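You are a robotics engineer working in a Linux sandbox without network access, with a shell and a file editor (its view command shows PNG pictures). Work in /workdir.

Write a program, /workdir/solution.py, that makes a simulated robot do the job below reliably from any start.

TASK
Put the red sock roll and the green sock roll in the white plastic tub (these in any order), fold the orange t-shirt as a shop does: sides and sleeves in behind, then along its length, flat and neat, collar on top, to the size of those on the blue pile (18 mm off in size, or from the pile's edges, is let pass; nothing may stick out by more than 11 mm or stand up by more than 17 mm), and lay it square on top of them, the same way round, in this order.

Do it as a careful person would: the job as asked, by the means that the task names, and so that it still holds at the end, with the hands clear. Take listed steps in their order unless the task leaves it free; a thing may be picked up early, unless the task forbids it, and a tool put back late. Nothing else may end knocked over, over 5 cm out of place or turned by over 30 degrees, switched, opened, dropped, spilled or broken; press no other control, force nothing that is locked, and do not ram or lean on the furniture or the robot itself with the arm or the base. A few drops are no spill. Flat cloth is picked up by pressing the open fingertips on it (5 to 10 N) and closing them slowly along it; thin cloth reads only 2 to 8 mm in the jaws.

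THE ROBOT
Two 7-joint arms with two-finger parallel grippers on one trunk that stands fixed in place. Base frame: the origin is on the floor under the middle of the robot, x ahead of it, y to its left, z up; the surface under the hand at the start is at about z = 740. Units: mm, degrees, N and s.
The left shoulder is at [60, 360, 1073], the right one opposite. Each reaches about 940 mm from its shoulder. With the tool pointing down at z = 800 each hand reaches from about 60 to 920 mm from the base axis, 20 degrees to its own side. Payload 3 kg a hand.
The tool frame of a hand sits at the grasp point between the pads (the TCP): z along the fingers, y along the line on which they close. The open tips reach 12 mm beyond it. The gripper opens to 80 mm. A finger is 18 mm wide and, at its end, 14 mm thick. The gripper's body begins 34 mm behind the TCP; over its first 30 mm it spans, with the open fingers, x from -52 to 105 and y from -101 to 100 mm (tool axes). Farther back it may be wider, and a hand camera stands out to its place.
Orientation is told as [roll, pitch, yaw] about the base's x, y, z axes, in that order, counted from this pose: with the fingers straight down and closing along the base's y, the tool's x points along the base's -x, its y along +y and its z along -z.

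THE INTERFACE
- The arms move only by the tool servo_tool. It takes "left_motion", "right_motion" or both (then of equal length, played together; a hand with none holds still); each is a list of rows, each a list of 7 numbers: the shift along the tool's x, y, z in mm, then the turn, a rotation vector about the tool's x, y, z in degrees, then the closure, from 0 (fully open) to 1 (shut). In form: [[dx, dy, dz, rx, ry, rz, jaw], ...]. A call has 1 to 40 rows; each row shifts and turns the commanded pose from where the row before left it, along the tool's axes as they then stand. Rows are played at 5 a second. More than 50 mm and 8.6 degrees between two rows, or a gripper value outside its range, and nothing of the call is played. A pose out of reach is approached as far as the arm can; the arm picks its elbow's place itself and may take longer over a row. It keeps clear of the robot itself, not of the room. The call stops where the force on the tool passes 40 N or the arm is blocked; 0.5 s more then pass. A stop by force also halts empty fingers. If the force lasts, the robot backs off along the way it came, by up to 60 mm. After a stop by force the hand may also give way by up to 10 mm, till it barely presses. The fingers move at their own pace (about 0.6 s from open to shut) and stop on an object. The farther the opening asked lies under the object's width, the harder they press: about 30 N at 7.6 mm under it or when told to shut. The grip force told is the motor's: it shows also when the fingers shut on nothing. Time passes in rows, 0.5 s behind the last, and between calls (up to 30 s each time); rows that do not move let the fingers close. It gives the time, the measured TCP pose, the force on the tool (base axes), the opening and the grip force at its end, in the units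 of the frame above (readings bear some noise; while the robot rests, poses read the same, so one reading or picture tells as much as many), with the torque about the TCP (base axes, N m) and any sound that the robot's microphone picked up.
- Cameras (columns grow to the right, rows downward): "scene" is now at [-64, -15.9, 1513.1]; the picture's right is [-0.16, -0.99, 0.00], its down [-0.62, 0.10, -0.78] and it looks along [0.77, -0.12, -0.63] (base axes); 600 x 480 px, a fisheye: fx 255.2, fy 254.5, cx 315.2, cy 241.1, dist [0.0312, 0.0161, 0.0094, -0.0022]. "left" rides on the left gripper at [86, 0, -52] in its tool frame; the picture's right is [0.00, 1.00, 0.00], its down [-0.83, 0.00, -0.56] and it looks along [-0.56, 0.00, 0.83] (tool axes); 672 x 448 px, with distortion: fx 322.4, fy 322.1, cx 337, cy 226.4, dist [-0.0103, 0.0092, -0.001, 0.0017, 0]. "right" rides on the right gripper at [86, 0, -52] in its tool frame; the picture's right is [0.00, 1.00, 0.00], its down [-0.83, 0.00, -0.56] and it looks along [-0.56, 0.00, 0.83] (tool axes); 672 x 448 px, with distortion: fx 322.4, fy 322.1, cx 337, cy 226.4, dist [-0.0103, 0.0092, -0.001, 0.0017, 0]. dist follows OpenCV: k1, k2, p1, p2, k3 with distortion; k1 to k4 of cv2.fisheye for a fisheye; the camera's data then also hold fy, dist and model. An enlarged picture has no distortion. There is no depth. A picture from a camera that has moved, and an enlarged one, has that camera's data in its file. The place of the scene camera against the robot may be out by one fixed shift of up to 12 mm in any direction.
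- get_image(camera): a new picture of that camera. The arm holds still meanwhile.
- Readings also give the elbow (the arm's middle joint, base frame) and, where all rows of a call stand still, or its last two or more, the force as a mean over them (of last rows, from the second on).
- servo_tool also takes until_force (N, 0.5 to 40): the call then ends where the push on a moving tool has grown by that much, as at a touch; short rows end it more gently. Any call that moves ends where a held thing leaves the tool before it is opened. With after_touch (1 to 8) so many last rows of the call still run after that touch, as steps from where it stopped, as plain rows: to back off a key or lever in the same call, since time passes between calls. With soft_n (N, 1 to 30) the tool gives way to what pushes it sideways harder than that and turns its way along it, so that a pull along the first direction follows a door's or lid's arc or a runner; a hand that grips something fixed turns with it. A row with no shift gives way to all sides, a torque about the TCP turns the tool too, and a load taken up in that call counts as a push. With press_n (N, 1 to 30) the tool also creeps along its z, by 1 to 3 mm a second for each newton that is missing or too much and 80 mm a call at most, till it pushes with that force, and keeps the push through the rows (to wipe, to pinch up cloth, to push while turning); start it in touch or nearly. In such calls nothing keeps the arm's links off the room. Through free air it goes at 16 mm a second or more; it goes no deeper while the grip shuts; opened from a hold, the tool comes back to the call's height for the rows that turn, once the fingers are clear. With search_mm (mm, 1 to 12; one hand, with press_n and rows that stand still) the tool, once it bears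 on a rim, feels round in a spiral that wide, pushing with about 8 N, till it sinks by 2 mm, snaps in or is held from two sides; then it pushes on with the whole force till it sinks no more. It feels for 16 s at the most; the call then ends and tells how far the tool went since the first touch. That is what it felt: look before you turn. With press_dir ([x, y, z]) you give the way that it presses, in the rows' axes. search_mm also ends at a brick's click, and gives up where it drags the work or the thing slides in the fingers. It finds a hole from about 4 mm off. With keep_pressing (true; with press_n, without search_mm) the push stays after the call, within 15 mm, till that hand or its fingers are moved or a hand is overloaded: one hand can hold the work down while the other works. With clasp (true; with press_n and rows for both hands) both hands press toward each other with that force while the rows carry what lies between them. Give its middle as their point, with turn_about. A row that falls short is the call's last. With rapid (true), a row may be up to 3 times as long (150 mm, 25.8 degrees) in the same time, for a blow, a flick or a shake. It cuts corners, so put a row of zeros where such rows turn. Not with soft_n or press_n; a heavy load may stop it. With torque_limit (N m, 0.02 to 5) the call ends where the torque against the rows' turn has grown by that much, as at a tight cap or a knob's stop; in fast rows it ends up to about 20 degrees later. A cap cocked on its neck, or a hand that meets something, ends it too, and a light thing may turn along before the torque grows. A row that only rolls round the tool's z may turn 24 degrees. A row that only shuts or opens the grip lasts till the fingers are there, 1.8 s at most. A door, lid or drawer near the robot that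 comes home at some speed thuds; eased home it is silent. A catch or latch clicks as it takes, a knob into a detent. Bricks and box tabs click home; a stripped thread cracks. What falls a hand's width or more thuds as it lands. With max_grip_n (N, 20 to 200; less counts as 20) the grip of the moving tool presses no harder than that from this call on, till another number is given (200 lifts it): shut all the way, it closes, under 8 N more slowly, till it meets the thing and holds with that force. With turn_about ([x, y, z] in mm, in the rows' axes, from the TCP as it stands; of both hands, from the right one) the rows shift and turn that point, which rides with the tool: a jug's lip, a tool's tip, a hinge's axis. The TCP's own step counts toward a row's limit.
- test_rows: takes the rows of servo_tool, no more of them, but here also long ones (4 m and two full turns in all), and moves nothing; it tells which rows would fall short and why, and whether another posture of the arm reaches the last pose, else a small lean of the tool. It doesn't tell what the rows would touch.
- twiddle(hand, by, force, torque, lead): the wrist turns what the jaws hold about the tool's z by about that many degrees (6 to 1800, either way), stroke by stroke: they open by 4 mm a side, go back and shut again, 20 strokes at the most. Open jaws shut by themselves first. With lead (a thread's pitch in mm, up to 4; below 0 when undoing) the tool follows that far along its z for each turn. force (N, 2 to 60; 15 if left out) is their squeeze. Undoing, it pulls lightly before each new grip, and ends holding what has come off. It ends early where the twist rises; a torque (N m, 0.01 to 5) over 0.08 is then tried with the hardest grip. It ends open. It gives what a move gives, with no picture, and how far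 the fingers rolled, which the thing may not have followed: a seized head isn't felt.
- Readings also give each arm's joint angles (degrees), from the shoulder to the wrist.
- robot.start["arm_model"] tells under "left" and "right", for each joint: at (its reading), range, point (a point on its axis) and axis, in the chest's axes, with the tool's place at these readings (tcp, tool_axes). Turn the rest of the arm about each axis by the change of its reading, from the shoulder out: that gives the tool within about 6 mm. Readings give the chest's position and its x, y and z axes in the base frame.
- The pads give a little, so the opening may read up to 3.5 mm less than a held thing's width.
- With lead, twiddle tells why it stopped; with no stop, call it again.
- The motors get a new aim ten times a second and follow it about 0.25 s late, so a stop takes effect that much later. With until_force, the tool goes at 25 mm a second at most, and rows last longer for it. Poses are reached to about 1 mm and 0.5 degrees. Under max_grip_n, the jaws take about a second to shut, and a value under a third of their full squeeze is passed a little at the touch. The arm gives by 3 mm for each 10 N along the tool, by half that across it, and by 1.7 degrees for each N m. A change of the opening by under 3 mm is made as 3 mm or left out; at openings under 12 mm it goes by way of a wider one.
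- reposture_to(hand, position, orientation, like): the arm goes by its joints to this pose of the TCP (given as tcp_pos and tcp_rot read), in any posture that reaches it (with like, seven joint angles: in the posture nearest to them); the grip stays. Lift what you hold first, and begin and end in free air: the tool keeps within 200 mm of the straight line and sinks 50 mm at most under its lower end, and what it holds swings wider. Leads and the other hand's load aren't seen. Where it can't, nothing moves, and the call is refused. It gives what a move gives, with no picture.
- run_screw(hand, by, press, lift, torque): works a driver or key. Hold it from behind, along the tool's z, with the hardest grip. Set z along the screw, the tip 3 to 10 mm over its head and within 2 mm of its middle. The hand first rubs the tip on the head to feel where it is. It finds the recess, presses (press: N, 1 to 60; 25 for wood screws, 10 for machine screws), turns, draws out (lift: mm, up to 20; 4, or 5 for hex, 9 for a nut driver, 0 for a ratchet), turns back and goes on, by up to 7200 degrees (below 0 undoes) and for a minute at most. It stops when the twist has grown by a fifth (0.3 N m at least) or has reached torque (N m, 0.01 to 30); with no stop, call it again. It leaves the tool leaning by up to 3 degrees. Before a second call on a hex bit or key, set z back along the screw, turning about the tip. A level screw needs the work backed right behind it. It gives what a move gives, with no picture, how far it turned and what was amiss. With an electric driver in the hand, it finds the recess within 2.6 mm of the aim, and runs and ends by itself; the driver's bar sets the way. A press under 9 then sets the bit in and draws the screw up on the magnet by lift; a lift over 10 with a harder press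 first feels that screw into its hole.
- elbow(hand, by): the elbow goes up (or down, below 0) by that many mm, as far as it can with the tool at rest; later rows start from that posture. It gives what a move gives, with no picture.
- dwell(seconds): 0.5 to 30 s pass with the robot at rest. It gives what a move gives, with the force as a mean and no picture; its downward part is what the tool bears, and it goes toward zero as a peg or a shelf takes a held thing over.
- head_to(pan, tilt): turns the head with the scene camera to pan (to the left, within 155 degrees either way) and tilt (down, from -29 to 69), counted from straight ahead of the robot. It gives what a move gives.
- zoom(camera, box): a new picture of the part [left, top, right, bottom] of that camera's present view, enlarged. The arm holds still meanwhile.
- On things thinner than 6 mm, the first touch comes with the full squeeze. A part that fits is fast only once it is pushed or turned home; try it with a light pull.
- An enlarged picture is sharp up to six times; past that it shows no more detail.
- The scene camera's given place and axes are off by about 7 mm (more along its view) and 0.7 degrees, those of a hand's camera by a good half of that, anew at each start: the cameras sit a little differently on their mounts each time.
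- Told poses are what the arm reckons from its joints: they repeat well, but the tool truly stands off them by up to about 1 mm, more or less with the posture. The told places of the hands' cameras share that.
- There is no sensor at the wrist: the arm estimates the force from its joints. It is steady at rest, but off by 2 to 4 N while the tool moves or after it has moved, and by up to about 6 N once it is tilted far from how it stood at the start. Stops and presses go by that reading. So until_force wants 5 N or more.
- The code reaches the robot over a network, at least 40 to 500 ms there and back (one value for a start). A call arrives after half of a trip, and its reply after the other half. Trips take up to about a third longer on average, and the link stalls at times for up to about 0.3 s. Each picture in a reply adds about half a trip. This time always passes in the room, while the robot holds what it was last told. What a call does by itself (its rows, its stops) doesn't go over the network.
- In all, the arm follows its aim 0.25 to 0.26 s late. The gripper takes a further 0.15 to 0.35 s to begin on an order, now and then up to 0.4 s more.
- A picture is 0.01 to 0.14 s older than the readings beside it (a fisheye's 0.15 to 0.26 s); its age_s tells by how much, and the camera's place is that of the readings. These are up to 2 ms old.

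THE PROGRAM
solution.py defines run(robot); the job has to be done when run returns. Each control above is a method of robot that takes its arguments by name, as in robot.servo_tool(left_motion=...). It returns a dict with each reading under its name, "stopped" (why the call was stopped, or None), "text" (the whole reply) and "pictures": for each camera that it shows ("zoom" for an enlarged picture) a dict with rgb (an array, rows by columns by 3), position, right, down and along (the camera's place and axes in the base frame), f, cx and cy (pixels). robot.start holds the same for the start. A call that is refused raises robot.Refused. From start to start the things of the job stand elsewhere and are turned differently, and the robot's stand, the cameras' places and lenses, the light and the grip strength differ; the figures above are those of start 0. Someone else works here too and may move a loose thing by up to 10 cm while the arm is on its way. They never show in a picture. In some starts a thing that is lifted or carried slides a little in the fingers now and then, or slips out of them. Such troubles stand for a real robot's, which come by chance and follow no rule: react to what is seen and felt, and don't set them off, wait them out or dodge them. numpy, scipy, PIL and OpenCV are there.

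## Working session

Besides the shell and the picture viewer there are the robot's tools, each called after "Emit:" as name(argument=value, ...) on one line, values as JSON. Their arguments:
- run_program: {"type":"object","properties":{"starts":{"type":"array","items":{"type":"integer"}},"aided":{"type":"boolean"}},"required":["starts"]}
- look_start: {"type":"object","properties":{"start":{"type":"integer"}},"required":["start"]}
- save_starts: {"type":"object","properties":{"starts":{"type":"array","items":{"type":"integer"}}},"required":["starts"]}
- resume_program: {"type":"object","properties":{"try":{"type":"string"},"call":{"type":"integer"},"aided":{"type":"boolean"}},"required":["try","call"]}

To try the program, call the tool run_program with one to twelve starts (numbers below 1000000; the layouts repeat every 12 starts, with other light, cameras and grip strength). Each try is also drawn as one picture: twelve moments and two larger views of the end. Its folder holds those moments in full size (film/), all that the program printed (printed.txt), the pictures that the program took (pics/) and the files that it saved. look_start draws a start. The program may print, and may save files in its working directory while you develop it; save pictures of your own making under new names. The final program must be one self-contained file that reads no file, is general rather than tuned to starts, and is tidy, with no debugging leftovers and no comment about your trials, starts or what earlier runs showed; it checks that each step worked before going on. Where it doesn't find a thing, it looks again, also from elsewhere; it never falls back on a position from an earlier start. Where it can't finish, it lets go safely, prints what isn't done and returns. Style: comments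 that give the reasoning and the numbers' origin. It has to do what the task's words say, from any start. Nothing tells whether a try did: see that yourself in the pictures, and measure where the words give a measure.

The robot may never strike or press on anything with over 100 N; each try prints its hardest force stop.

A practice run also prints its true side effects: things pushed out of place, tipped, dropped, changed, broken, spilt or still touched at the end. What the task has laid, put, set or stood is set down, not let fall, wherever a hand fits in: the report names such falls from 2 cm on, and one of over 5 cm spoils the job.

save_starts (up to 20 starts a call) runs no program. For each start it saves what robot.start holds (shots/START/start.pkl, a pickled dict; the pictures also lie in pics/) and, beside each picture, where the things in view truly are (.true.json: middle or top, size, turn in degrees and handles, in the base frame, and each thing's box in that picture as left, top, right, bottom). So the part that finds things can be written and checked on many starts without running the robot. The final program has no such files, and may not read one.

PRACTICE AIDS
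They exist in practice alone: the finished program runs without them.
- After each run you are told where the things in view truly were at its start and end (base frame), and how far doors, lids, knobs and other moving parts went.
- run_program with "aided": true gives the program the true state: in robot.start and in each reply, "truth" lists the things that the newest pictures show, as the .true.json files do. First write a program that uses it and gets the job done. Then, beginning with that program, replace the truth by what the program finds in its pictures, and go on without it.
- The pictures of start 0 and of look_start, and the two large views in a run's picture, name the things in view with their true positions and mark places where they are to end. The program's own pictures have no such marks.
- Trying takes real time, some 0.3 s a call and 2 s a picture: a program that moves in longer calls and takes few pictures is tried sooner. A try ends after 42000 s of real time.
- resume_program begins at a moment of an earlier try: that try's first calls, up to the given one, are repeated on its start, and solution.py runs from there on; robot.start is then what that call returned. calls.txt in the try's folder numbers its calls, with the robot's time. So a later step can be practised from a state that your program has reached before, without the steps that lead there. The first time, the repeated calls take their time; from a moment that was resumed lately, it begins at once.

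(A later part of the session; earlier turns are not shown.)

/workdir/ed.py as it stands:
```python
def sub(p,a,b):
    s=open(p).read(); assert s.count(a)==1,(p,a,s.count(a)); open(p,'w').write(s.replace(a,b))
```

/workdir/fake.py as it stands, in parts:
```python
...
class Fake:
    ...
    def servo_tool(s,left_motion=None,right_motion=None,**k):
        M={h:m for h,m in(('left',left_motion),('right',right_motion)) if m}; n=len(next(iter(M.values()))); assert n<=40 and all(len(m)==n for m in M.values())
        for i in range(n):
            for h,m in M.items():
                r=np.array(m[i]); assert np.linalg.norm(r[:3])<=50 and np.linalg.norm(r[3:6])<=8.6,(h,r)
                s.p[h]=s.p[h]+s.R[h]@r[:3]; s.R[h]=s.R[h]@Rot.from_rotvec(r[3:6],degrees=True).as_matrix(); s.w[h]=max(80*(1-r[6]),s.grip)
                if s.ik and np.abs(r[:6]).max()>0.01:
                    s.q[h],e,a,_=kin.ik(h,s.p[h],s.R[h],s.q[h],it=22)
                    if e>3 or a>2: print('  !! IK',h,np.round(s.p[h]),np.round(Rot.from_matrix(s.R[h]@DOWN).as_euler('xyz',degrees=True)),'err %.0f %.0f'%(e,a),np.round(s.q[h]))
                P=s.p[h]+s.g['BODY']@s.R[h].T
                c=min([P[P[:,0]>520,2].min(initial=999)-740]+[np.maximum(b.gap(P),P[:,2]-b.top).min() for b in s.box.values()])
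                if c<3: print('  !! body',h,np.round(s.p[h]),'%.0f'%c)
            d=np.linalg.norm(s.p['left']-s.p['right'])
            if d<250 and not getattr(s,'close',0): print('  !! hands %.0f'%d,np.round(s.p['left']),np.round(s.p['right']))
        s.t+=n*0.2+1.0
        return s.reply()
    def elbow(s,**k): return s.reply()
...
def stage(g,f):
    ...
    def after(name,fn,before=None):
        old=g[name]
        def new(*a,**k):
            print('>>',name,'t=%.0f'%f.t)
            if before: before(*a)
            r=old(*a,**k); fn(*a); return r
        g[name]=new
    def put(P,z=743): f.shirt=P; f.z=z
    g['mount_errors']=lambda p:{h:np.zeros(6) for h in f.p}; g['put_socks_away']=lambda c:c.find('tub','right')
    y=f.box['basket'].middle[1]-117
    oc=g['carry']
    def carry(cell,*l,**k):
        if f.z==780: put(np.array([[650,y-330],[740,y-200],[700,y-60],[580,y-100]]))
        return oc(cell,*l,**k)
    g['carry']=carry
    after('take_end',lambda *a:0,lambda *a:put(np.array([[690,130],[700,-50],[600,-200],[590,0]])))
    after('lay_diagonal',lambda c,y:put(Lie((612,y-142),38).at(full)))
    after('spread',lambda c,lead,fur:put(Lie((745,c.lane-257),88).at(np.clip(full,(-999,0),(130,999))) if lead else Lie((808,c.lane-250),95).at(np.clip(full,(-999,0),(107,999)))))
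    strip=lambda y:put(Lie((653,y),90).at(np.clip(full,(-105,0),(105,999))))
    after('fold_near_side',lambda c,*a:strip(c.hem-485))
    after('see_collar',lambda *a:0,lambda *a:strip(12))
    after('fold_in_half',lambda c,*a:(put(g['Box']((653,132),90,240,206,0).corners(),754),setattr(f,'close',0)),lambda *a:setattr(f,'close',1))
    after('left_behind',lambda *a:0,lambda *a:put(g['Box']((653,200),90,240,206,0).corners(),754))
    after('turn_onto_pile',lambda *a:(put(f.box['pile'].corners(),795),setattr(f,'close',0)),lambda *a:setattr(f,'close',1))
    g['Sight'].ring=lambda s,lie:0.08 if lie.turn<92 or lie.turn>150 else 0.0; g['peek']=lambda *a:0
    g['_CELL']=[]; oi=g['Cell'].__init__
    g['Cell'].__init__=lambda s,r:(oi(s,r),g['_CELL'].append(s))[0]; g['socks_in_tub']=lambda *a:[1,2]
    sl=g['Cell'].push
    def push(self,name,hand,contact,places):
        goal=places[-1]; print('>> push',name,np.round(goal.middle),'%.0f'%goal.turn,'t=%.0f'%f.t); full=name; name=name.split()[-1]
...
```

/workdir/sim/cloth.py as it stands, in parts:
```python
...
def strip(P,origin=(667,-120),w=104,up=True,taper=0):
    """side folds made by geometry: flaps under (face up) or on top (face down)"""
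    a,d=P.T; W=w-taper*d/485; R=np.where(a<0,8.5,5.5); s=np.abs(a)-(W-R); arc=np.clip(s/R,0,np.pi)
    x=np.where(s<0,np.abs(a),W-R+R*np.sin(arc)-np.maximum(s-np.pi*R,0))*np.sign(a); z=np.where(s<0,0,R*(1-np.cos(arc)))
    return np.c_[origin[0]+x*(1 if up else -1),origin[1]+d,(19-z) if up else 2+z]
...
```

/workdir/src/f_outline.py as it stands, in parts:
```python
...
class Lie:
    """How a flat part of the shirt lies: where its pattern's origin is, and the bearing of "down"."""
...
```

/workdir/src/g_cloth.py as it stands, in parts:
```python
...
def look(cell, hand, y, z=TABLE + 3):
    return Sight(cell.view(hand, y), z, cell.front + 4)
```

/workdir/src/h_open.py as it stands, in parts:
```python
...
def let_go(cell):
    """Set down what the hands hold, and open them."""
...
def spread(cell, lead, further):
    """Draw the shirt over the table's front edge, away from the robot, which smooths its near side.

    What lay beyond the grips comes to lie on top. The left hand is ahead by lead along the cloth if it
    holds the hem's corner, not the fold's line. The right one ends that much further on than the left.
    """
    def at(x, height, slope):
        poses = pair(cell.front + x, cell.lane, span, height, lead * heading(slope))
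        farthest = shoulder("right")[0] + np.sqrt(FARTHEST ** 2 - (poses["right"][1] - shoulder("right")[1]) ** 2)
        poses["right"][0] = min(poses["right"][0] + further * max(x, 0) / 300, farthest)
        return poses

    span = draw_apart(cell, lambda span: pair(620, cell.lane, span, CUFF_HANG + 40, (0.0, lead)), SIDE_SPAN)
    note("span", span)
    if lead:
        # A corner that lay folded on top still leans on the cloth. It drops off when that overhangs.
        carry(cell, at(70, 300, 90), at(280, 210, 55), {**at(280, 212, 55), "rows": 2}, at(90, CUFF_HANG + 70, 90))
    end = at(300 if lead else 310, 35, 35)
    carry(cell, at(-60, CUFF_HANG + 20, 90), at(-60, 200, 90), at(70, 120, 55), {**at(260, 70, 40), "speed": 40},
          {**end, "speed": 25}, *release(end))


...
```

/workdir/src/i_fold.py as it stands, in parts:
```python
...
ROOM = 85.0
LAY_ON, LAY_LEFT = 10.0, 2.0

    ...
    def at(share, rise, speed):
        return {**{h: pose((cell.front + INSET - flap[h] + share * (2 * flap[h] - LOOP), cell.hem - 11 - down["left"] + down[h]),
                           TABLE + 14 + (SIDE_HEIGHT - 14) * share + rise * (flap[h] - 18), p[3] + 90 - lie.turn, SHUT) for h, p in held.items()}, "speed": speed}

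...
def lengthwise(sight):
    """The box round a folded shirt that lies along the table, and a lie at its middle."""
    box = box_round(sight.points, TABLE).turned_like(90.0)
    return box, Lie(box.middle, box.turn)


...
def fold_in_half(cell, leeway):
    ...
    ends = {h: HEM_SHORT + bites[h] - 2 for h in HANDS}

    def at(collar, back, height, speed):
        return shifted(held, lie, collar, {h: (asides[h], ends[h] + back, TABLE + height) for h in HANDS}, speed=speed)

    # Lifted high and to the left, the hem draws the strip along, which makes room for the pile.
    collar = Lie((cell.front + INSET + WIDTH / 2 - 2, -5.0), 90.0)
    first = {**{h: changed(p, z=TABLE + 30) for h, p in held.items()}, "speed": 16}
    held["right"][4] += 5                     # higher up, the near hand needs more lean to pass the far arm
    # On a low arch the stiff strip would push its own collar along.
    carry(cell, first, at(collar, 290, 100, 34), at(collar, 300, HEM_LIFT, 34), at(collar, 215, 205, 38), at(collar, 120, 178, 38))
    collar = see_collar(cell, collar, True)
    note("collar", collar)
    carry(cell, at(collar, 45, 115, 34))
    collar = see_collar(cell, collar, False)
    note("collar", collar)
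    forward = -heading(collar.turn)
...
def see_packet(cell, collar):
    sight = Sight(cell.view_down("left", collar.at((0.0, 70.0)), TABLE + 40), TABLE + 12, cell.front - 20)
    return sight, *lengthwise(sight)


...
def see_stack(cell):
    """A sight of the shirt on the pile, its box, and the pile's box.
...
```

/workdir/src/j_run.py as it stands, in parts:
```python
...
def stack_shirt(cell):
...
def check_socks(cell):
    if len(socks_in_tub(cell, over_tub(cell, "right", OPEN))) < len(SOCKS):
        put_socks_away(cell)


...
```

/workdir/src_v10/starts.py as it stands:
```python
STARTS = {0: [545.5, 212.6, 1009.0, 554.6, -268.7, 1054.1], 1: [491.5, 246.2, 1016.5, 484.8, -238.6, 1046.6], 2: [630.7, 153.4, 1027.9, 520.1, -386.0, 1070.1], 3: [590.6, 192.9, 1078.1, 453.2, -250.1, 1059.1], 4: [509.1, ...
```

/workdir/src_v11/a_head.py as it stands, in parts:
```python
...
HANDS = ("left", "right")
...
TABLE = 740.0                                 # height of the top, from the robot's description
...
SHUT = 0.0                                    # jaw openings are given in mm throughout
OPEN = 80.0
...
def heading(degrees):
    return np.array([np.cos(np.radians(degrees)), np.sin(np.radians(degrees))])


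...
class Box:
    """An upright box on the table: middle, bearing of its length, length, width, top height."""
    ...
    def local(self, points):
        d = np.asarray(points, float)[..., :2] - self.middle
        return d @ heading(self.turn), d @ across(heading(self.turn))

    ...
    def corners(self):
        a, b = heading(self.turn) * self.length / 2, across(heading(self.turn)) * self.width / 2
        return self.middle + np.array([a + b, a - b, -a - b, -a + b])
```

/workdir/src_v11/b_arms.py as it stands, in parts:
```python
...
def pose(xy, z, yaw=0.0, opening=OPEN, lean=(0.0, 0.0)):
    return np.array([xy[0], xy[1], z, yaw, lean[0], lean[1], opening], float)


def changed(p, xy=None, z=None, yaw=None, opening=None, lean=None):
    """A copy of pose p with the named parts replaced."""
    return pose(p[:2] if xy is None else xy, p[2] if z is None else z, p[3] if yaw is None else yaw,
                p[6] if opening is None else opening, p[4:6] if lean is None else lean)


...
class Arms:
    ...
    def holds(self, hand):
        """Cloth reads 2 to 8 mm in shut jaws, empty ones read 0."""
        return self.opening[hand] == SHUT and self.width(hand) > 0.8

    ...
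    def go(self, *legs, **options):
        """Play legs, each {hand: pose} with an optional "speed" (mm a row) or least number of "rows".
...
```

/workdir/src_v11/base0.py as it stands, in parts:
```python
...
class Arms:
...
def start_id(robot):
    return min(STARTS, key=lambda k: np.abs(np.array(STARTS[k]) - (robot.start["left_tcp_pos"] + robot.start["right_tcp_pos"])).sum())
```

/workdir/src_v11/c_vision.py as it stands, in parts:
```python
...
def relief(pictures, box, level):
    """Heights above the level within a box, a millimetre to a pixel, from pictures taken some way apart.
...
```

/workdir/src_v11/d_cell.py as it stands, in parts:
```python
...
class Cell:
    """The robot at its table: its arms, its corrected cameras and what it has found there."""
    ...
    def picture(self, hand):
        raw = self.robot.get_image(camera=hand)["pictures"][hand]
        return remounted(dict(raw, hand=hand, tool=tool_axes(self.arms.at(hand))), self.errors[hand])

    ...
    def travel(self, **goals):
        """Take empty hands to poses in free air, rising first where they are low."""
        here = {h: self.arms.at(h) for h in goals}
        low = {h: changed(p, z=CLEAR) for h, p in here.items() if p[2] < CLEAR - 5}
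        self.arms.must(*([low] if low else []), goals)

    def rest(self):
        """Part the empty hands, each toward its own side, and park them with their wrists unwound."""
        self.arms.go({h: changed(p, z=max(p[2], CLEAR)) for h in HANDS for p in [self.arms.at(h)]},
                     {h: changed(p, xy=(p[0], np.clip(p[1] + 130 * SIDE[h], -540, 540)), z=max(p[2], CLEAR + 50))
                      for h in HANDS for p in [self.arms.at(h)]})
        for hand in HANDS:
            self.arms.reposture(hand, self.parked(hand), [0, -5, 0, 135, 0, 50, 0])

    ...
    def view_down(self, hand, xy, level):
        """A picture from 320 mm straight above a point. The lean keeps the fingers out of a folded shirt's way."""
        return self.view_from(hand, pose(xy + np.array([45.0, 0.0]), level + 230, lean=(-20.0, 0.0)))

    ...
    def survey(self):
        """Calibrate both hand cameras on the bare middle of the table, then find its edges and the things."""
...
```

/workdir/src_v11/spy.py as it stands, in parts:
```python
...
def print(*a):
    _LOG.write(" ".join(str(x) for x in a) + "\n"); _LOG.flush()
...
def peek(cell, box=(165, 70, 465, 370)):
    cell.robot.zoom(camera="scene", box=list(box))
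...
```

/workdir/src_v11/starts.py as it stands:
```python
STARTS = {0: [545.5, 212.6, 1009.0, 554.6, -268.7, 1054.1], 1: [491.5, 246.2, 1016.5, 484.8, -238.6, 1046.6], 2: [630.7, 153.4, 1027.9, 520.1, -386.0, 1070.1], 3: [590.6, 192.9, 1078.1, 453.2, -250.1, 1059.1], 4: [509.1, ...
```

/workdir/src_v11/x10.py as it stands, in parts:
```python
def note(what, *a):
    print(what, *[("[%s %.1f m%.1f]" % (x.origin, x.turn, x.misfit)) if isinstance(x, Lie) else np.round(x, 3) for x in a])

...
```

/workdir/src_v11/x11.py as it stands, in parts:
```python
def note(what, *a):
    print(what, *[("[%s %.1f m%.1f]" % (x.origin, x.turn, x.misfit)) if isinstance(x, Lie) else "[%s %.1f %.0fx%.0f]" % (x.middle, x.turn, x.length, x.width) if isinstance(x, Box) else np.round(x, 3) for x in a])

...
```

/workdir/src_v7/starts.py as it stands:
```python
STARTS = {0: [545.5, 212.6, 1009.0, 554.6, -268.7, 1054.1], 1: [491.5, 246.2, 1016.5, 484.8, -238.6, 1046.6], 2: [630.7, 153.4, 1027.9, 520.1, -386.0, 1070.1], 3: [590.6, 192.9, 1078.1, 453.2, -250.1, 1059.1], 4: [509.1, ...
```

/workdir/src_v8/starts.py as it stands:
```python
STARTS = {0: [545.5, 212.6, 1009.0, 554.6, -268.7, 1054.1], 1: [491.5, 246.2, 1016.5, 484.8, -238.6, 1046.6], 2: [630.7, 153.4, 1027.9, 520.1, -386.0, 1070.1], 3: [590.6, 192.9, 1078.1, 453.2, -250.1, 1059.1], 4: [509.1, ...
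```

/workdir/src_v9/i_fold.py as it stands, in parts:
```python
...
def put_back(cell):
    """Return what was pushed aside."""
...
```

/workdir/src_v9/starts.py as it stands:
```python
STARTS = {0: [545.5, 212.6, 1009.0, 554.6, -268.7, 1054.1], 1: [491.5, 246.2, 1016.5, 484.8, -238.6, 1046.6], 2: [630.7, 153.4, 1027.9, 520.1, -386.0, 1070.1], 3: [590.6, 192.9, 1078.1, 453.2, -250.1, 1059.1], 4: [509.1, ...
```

```bash
cd /workdir; cat ed.py; python3 - <<'E'
from ed import sub
sub('src/i_fold.py','LAY_ON, LAY_LEFT = 10.0, 2.0','LAY_ON, LAY_LEFT = 5.0, 2.0')
sub('fake.py',"after('lay_diagonal',lambda c,y:","after('lay_diagonal',lambda c,y,s:")
sub('fake.py',"lambda *a:strip(12))","lambda *a:strip(-18))")
sub('fake.py',"put(g['Box']((653,132),90,240,206,0).corners(),754)","put(g['Box']((653,104),90,244,214,0).corners(),754)")
sub('fake.py',"""        s.t+=n*0.2+1.0
""","""            if getattr(s,'close',0) and d<260 and len(M)==2:
                import t_clash
                if i%2==0 or i==n-1: print('   ',*[np.round(np.r_[s.p[h],np.degrees(np.arcsin(s.R[h][:2,2]))]).astype(int) for h in s.p],' '.join(t_clash.rep(s.q['left'],s.q['right']).split()[:4]))
        s.t+=n*0.2+1.0
""")
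E
cat > src/x20.py <<'E'

import time as _t
def note(what, *a):
    print(what, *[("[%s %.1f m%.1f]" % (x.origin, x.turn, x.misfit)) if isinstance(x, Lie) else "[%s %.1f %.0fx%.0f]" % (x.middle, x.turn, x.length, x.width) if isinstance(x, Box) else str(np.round(np.array(x, float), 3 if np.size(x) == 1 else 0).tolist()) for x in a])

def which(robot):
    return min(STARTS, key=lambda n: np.linalg.norm(np.array(STARTS[n]) - np.r_[robot.start["left_tcp_pos"], robot.start["right_tcp_pos"]]))

def stereo(cell, hand, box, level, tag="stereo"):
    pictures = [cell.view_down(hand, box.middle + d, level + 40) for d in ((-35, -40), (30, -40), (0, 40))]
    inner = Box(box.middle, box.turn, min(box.length, 260) - 30, min(box.width, 230) - 30, 0)
    H, flat = relief(pictures, inner, level)
    H = cv2.medianBlur((H + 10).astype(np.uint8), 11).astype(float) - 10
    S = cv2.GaussianBlur(H, (0, 0), 3)
    k = np.unravel_index(np.argmax(S), S.shape)
    note(tag, box, np.percentile(H, [10, 50, 80, 95, 99.5]), S.max(), flat[k], box.local(flat[k]))
    return S, flat

class Cutoff(BaseException): pass
_real_run, _check_packet, _check_stack, _half, _go, _carry, _bring = run, check_packet, check_stack, fold_in_half, Arms.go, carry, bring_pile
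def check_packet(sight, box, leeway):
    try: _check_packet(sight, box, 0.0)
    except Trouble as t: print("STRICT", t); _check_packet(sight, box, 30.0)

def pat(cell, xy, turn, top, force=20.0, opening=SHUT):
    p = pose(xy, top + 55, turn, opening)
    cell.travel(right=changed(p, z=top + 90))
    cell.arms.go({"right": p}, {"right": changed(p, z=top + 20), "speed": 14})
    cell.arms.go({"right": cell.arms.at("right"), "rows": 6}, press_n=force)
    cell.arms.go({"right": changed(p, z=top + 45), "speed": 14}, {"right": changed(p, z=top + 90)})

def sweep(cell, lie, aside, a, b, top, height):
    lean = -np.sign(b - a) * 20 * heading(lie.turn)
    p, q = (pose(lie.at((aside, d)), top + height, lie.turn, 20.0, lean) for d in (a, b))
    cell.travel(right=changed(p, z=top + 90))
    cell.arms.go({"right": changed(p, z=top + 55)}, {"right": p, "speed": 14}, {"right": q, "speed": 16}, {"right": changed(q, z=top + 90), "speed": 25})

def flatten(cell, action, box, pile, S, flat):
    lie = Lie(box.middle, pile.turn)
    print("ACTION", action)
    if action == "top":
        S = S.copy()
        for _ in range(3):
            k = np.unravel_index(np.argmax(S), S.shape); print("pat", np.round(box.local(flat[k])), round(S[k]))
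            pat(cell, flat[k], pile.turn, pile.top)
            S[np.linalg.norm(flat - flat[k], axis=2) < 55] = 0
    if action == "crease":
        for aside in (-72, 72):
            pat(cell, lie.at((aside, -box.length / 2 + 26)), pile.turn, pile.top, 20.0, 16.0)
    if action in ("out", "in"):
        for aside in (-68, 68):
            sweep(cell, lie, aside, *((-100, 85) if action == "out" else (20, -125)), pile.top, 22.0)

def check_stack(cell, leeway):
    try: _check_stack(cell, 0.0)
    except Trouble as t: print("STRICT", t)
    sight, box, pile = see_stack(cell)
    S, flat = stereo(cell, "right", box, pile.top)
    if not getattr(cell, "flattened", 0):
        cell.flattened = 1
        cell.travel(right=pose(pile.middle + (-150, 0), pile.top + 80, 0, OPEN, (22, 0))); cell.picture("right"); print("sides")
        for action in ACTIONS:
            flatten(cell, action, box, pile, S, flat)
            sight, box, pile = see_stack(cell)
            S, flat = stereo(cell, "right", box, pile.top)
def fold_in_half(cell, leeway):
    box, lie = lengthwise(look(cell, "left", cell.hem - 150, TABLE + 8))
    for d in (-115, 115):
        stereo(cell, "left", Box(lie.at((0, d)), 90.0, 250, box.width, 0), TABLE, "strip3d")
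    cell.late = True
    r = _half(cell, 20.0)
    return r
def bring_pile(cell, collar):
    stereo(cell, "left", see_packet(cell, collar)[1], TABLE, "packet3d")
    _bring(cell, collar)
def carry(cell, *legs, **k):
    r = _carry(cell, *legs, **k)
    if getattr(cell, "late", 0) and all(cell.arms.holds(h) for h in HANDS): peek(cell, (195, 110, 435, 350))
    return r
_T0 = _t.time()
def _go2(self, *a, **k):
    if _t.time() - _T0 > CUTOFF: raise Cutoff()
    return _go(self, *a, **k)
Arms.go = _go2
CUTOFF = 10500

def run(robot):
    global CREASES, END_PINCH, END_HEIGHT, ACTIONS
    n = which(robot)
    CREASES = (194.0, 200.0)[n % 2]
    END_PINCH = (46.0, 54.0)[n // 2 % 2]
    END_HEIGHT = (32.0, 26.0)[(n + n // 4) % 2]
    ACTIONS = (("crease", "top", "out"), ("out", "top"), ("top", "in"))[n % 3]
    print("variant", n, CREASES, END_PINCH, END_HEIGHT, ACTIONS)
    try:
        cell = Cell(robot)
        cell.survey()
        for step in (put_socks_away, stack_shirt):
            try: step(cell); cell.rest()
            except (Trouble, Lost) as t: print("FAILED", t); let_go(cell)
        print("RESTART")
        cell.late = False
        if n % 4 == 3:
            put_back(cell); check_socks(cell); cell.rest()
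        else:
            stack_shirt(cell)
    except Cutoff:
        print("CUTOFF")
    except (Trouble, Lost) as t:
        print("FAILED", t)
E
time python3 fake.py src/x20.py 3 2>&1 | cut -c1-200 | head -190
```

```text
def sub(p,a,b):
    s=open(p).read(); assert s.count(a)==1,(p,a,s.count(a)); open(p,'w').write(s.replace(a,b))
===== 3
variant 3 200.0 54.0 26.0 ('crease', 'top', 'out')
>> push basket [1060.  292.] 0 t=52
>> take_end t=76
diagonal 520.0
>> lay_diagonal t=101
sleeve [[610.4 -81.4] 37.7 m0.5] [545.0, 165.0]
>> spread t=115
span 427.0
spread [[ 745.8 -195.5] 88.1 m0.4] [[ 743.8 -193.7] 87.9 m0.4] 429.117 0.08
>> spread t=142
span 427.0
spread [[ 808.2 -188.7] 95.0 m0.4] [[ 807.7 -186.4] 95.1 m0.4] 429.18 0.0
>> fold_near_side t=156
far fold [108.0, 60.0] [108.0, 462.0] [[ 910.9 -119.6] 95.1 m0.0] 140.556 61.27 [550.0, -81.0]
>> fold_in_half t=170
strip3d [[653.5 -65.5] 90.0 250x211] [6.0, 43.0, 67.0, 71.0, 71.0] 71.0 [581.0, -93.0] [-27.0, 72.0]
strip3d [[653.5 164.5] 90.0 250x211] [3.0, 48.0, 70.0, 71.0, 71.0] 71.0 [694.0, 237.0] [73.0, -41.0]
strip [[653.5  49.5] 90.0 481x211] [-105.0, -105.0] [102.0, 102.0] [207.0, 207.0] [239.0, 239.0, 239.0, 239.0, 239.0, 239.0, 239.0, 239.0, 239.0]
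    [741 314 861   0  -3] [540 239 857  24  -3] fore-neck 149 fore-wrist 149
    [741 277 822   0  -3] [538 277 819  24  -3] fore-neck 133 fore-wrist 133
    [741 275 789   0  -3] [552 275 788  24  -3] fore-neck 129 fore-wrist 129
    [741 274 762   0  -3] [563 274 764  24  -3] fore-neck 125 fore-wrist 125
    [741 274 762   0  -3] [563 274 764  24  -3] fore-neck 125 fore-wrist 125
    [741 274 762   0  -3] [563 274 764  24  -3] fore-neck 125 fore-wrist 125
    [741 274 762   0  -3] [563 274 764  24  -3] fore-neck 125 fore-wrist 125
    [741 274 762   0  -3] [563 274 764  24  -3] fore-neck 125 fore-wrist 125
    [741 274 762   0  -3] [563 274 764  24  -3] fore-neck 125 fore-wrist 125
    [741 273 772   0  -2] [563 273 772  24  -1] fore-neck 125 fore-wrist 125
    [741 297 805   0   0] [562 297 804  26   0] fore-neck 125 fore-wrist 125
    [740 345 852   0   0] [561 344 850  34   7] fore-neck 148 fore-wrist 148
    [740 352 919   0   0] [561 350 916  34   7] fore-neck 129 fore-wrist 129
    [740 327 954   0   0] [561 326 952  33   5] fore-neck 114 fore-wrist 114
    [740 270 957   0   0] [561 270 955  29   0] fore-neck 100 fore-wrist 100
    [740 207 939   0   0] [561 207 937  29   0] fore-neck 113 fore-wrist 113
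    [740 175 930   0   0] [561 175 928  29   0] fore-neck 120 fore-wrist 120
>> see_collar t=201
collar [[653.5 -18. ] 90.0 m0.0]
    [741 153 914   0   0] [562 153 913  29   0] fore-neck 126 fore-wrist 126
    [742 109 883   0   0] [563 109 881  29   0] fore-neck 137 fore-wrist 137
    [742  87 867   0   0] [563  87 865  29   0] fore-neck 142 fore-wrist 142
>> see_collar t=203
collar [[653.5 -18. ] 90.0 m0.0]
    [742  75 851   0   4] [563  75 849  29   4] fore-neck 148 fore-wrist 148
    [742  50 818   0  12] [563  50 816  29  11] fore-neck 159 fore-wrist 159
    [742  38 785   1  21] [564  38 784  28  20] fore-neck 164 fore-wrist 165
    [742  23 785   2  20] [564  23 784  28  20] fore-neck 165 fore-wrist 166
    [741  -7 785   6  18] [564  -7 784  28  20] fore-body 165 fore-neck 167
    [741  -7 812   5  18] [564  -7 810  28  20] fore-body 162 fore-neck 165
    [741  -7 858   5  18] [564  -7 856  28  20] fore-body 156 fore-neck 161
    [741  -7 890   5  18] [564  -7 889  28  20] fore-body 150 fore-neck 157
    [741  -7 890   5  18] [564  -7 889  28  20] fore-body 150 fore-neck 157
    [741  80 908   5  18] [564 -94 906  28  20] fore-body 199 wrist-body 201
neat [[653.5 104.2] 90.0 249x218] [249.0, 249.0] [218.0, 216.0] 1.5 1.5
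packet3d [[653.5 104.2] 90.0 249x218] [4.0, 58.0, 71.0, 71.0, 71.0] 71.0 [712.0, -5.0] [-110.0, -59.0]
>> push pile [ 686. -223.] 3 t=228
pile [[ 686.9 -223.3] 3.0 232x211] [[ 685.5 -223.3] 3.0 231x211]
>> turn_onto_pile t=250
packet [[653.5 104.2] 90.0 249x218] [-108.0, -108.0] [107.0, 108.0] [215.0, 216.0] [[-123.0, 123.0], [-124.0, 123.0], [-124.0, 123.0], [-123.0, 124.0], [-124.0, 123.0]] [0.0, -122.0]
    [537  64 856  27   0] [742 -14 861   2   3] body-body 217 body-fore 219
    [535  27 818  27   0] [742  24 823   2   3] neck-fore 176 wrist-fore 176
    [550  27 788  27   0] [743  26 789   2   3] neck-fore 166 wrist-fore 166
    [562  27 764  27   0] [743  27 762   2   3] neck-fore 158 wrist-fore 158
    [562  27 764  27   0] [743  27 762   2   3] neck-fore 158 wrist-fore 158
    [562  27 764  27   0] [743  27 762   2   3] neck-fore 158 wrist-fore 158
    [562  27 764  27   0] [743  27 762   2   3] neck-fore 158 wrist-fore 158
    [562  27 764  27   0] [743  27 762   2   3] neck-fore 158 wrist-fore 158
    [562  27 764  27   0] [743  27 762   2   3] neck-fore 158 wrist-fore 158
    [562  27 770  27  -1] [743  27 770   2   2] neck-fore 160 wrist-fore 160
    [563  41 793  27  -4] [743  32 794   2   0] neck-fore 169 wrist-fore 169
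    [564  66 828  26  -6] [742  40 829   2   0] body-body 184 neck-fore 185
    [564  79 846  26  -8] [742  44 847   2   0] body-body 185 neck-fore 193
>> left_behind t=268
behind 0.0
>> left_behind t=268
behind 0.0
laying 123.0 -122.25 192.25 58.25 58.25
    [568  87 871  24 -11] [737  30 872   2   0] body-body 182 body-fore 204
    [577 102 921  21 -17] [729   3 922   1  -1] body-body 185 body-cam 211
    [589  97 963  17 -20] [717 -27 965   1  -1] body-body 181 body-cam 207
    [ 601   92 1006   13  -24] [ 705  -57 1007    1   -1] body-body 185 body-cam 211
    [ 590   50 1006   10  -24] [ 676 -105 1007    1   -1] body-body 181 body-cam 206
    [ 578    7 1006    8  -25] [ 648 -153 1007    1   -1] body-body 178 body-cam 203
    [ 567  -35 1006    5  -26] [ 619 -201 1007    1   -1] body-body 177 body-cam 203
    [ 556  -77 1006    3  -26] [ 590 -249 1007    1   -1] body-body 179 body-cam 205
    [ 544 -119 1006    0  -27] [ 562 -297 1007    0   -2] body-body 183 body-cam 208
    [ 538 -141 1006   -1  -27] [ 547 -321 1007    0   -2] body-body 185 body-cam 211
    [ 540 -139  992   -2  -27] [ 549 -320  993    0   -2] body-body 185 body-cam 211
    [ 561 -137  971   -3  -27] [ 570 -318  972   -1   -2] body-body 185 body-cam 211
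    [ 599 -135  957   -4  -27] [ 608 -316  958   -3   -2] body-body 184 body-cam 210
    [ 642 -133  930   -7  -28] [ 651 -314  931   -6   -2] body-body 183 body-cam 210
    [ 684 -131  895  -11  -28] [ 693 -312  897   -9   -2] body-body 182 body-cam 210
    [ 717 -128  855  -10  -32] [ 727 -310  857  -14   -2] body-body 186 body-cam 213
    [ 735 -126  826   -6  -38] [ 747 -309  828  -18   -2] body-body 195 body-cam 219
    [ 742 -126  816   -5  -41] [ 754 -309  818  -21   -3] body-body 198 body-cam 221
    [ 770 -123  815    3  -47] [ 783 -307  818  -18   -2] body-body 210 body-cam 229
    [ 784 -122  828    7  -49] [ 798 -306  832  -14   -2] body-body 215 body-cam 233
    [ 784 -122  855    6  -48] [ 798 -306  859  -14   -2] body-body 213 body-cam 232
    [ 785 -122  920    4  -46] [ 797 -306  924  -13   -2] body-body 209 body-cam 230
    [ 785 -122  920    4  -46] [ 797 -306  924  -13   -2] body-body 209 body-cam 230
stacked [[ 685.9 -223.4] 3.0 230x209] [[ 686.9 -223.3] 3.0 232x211] 0.0
square 0.985 0.08
neat [[ 685.9 -223.4] 3.0 230x209] [230.0, 228.0] [209.0, 208.0] 1.537 1.064
stacked [[ 685.9 -223.4] 3.0 230x209] [[ 686.9 -223.3] 3.0 232x211] 0.0
stereo [[ 685.9 -223.4] 3.0 230x209] [22.0, 60.0, 71.0, 71.0, 71.0] 71.0 [645.0, -165.0] [-38.0, 61.0]
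sides
ACTION crease
stacked [[ 685.9 -223.4] 3.0 230x209] [[ 686.9 -223.3] 3.0 232x211] 0.0
stereo [[ 685.9 -223.4] 3.0 230x209] [22.0, 60.0, 71.0, 71.0, 71.0] 71.0 [645.0, -165.0] [-38.0, 61.0]
ACTION top
pat [-38.  61.] 71
pat [17. 58.] 71
pat [-50. -62.] 71
stacked [[ 685.9 -223.4] 3.0 230x209] [[ 686.9 -223.3] 3.0 232x211] 0.0
stereo [[ 685.9 -223.4] 3.0 230x209] [22.0, 60.0, 71.0, 71.0, 71.0] 71.0 [645.0, -165.0] [-38.0, 61.0]
ACTION out
stacked [[ 685.9 -223.4] 3.0 230x209] [[ 686.9 -223.3] 3.0 232x211] 0.0
stereo [[ 685.9 -223.4] 3.0 230x209] [22.0, 60.0, 71.0, 71.0, 71.0] 71.0 [645.0, -165.0] [-38.0, 61.0]
>> push full pile [ 694. -427.] 1 t=367
stacked [[ 694.7 -427.1] 1.0 229x209] [[ 696.  -426.8] 0.7 232x211] 0.0
square 1.944 0.08
neat [[ 694.7 -427.1] 1.0 229x209] [229.0, 227.0] [209.0, 208.0] 0.803 0.881
stacked [[ 694.7 -427.1] 1.0 229x209] [[ 696.  -426.8] 0.7 232x211] 0.0
stereo [[ 694.7 -427.1] 1.0 229x209] [24.0, 60.0, 71.0, 71.0, 71.0] 71.0 [659.0, -367.0] [-34.0, 61.0]
RESTART
>> push basket [709. 292.] 0 t=396
t=425
real	0m17.008s
user	0m16.701s
sys	0m0.598s
```

```bash
cd /workdir; for n in 0 1 2 6 9 11; do python3 fake.py src/x20.py $n 2>&1 | grep -E "=====|!!|FAILED|Error|Trace|taken up|RESTART|^t=" | cut -c1-200 | head -14; done
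```

```text
===== 0
RESTART
The shirt is taken up again: the pile was not found
The shirt is taken up again: the pile was not found
The shirt is taken up again: the pile was not found
FAILED the pile was not found
t=763
===== 1
  !! IK right [560.  62. 831.] [  9. -40.  -3.] err 0 13 [ 39.  34.  -0. 111. -99.  18. 119.]
  !! IK right [560.  50. 815.] [ 14. -40.  -5.] err 0 6 [ -12.   53.   54.  116. -122.   44.  119.]
RESTART
The shirt is taken up again: the pile was not found
The shirt is taken up again: the pile was not found
The shirt is taken up again: the pile was not found
FAILED the pile was not found
t=735
===== 2
RESTART
The shirt is taken up again: the pile was not found
The shirt is taken up again: the pile was not found
The shirt is taken up again: the pile was not found
FAILED the pile was not found
t=728
===== 6
  !! IK right [560.  62. 831.] [  9. -40.  -3.] err 0 13 [ 39.  34.  -0. 111. -99.  18. 119.]
  !! IK right [560.  50. 815.] [ 14. -40.  -5.] err 0 6 [ -12.   53.   54.  116. -122.   44.  119.]
RESTART
The shirt is taken up again: the pile was not found
The shirt is taken up again: the pile was not found
The shirt is taken up again: the pile was not found
FAILED the pile was not found
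t=734
===== 9
RESTART
The shirt is taken up again: the pile was not found
The shirt is taken up again: the pile was not found
The shirt is taken up again: the pile was not found
FAILED the pile was not found
t=746
===== 11
RESTART
t=404
```

```bash
cd /workdir; python3 - <<'E'
from ed import sub
sub('src/i_fold.py','''    held["right"][4] += 5                     # higher up, the near hand needs more lean to pass the far arm''','''    held["right"][4] = min(held["right"][4] + 5, 32.0)    # higher up, the near hand needs more lean to pass the far arm''')
sub('src/h_open.py','''    if lead:
        # A corner''','''    if lead and TOPPLE:
        # A corner''')
sub('src/x20.py','global CREASES, END_PINCH, END_HEIGHT, ACTIONS','global CREASES, END_PINCH, END_HEIGHT, ACTIONS, TOPPLE')
sub('src/x20.py','''    print("variant", n, CREASES, END_PINCH, END_HEIGHT, ACTIONS)''','''    TOPPLE = n not in (3, 5, 8, 10)
    print("variant", n, CREASES, END_PINCH, END_HEIGHT, ACTIONS, TOPPLE)''')
sub('src/x20.py','''def bring_pile(cell, collar):''','''_spread = spread
def spread(cell, lead, further):
    cell.late = bool(lead); _spread(cell, lead, further); cell.late = False
def bring_pile(cell, collar):''')
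sub('src/x20.py','peek(cell, (195, 110, 435, 350))','peek(cell, (175, 90, 455, 370))')
E
for n in 1 6; do python3 fake.py src/x20.py $n 2>&1 | grep -E "=====|!!|FAILED|Error|Trace|RESTART|^t=" | cut -c1-200 | head -14; done; ./build.sh src/starts.py src/x20.py; cp -r src src_v12
```

```text
===== 1
RESTART
FAILED the pile was not found
t=735
===== 6
RESTART
FAILED the pile was not found
t=734
```

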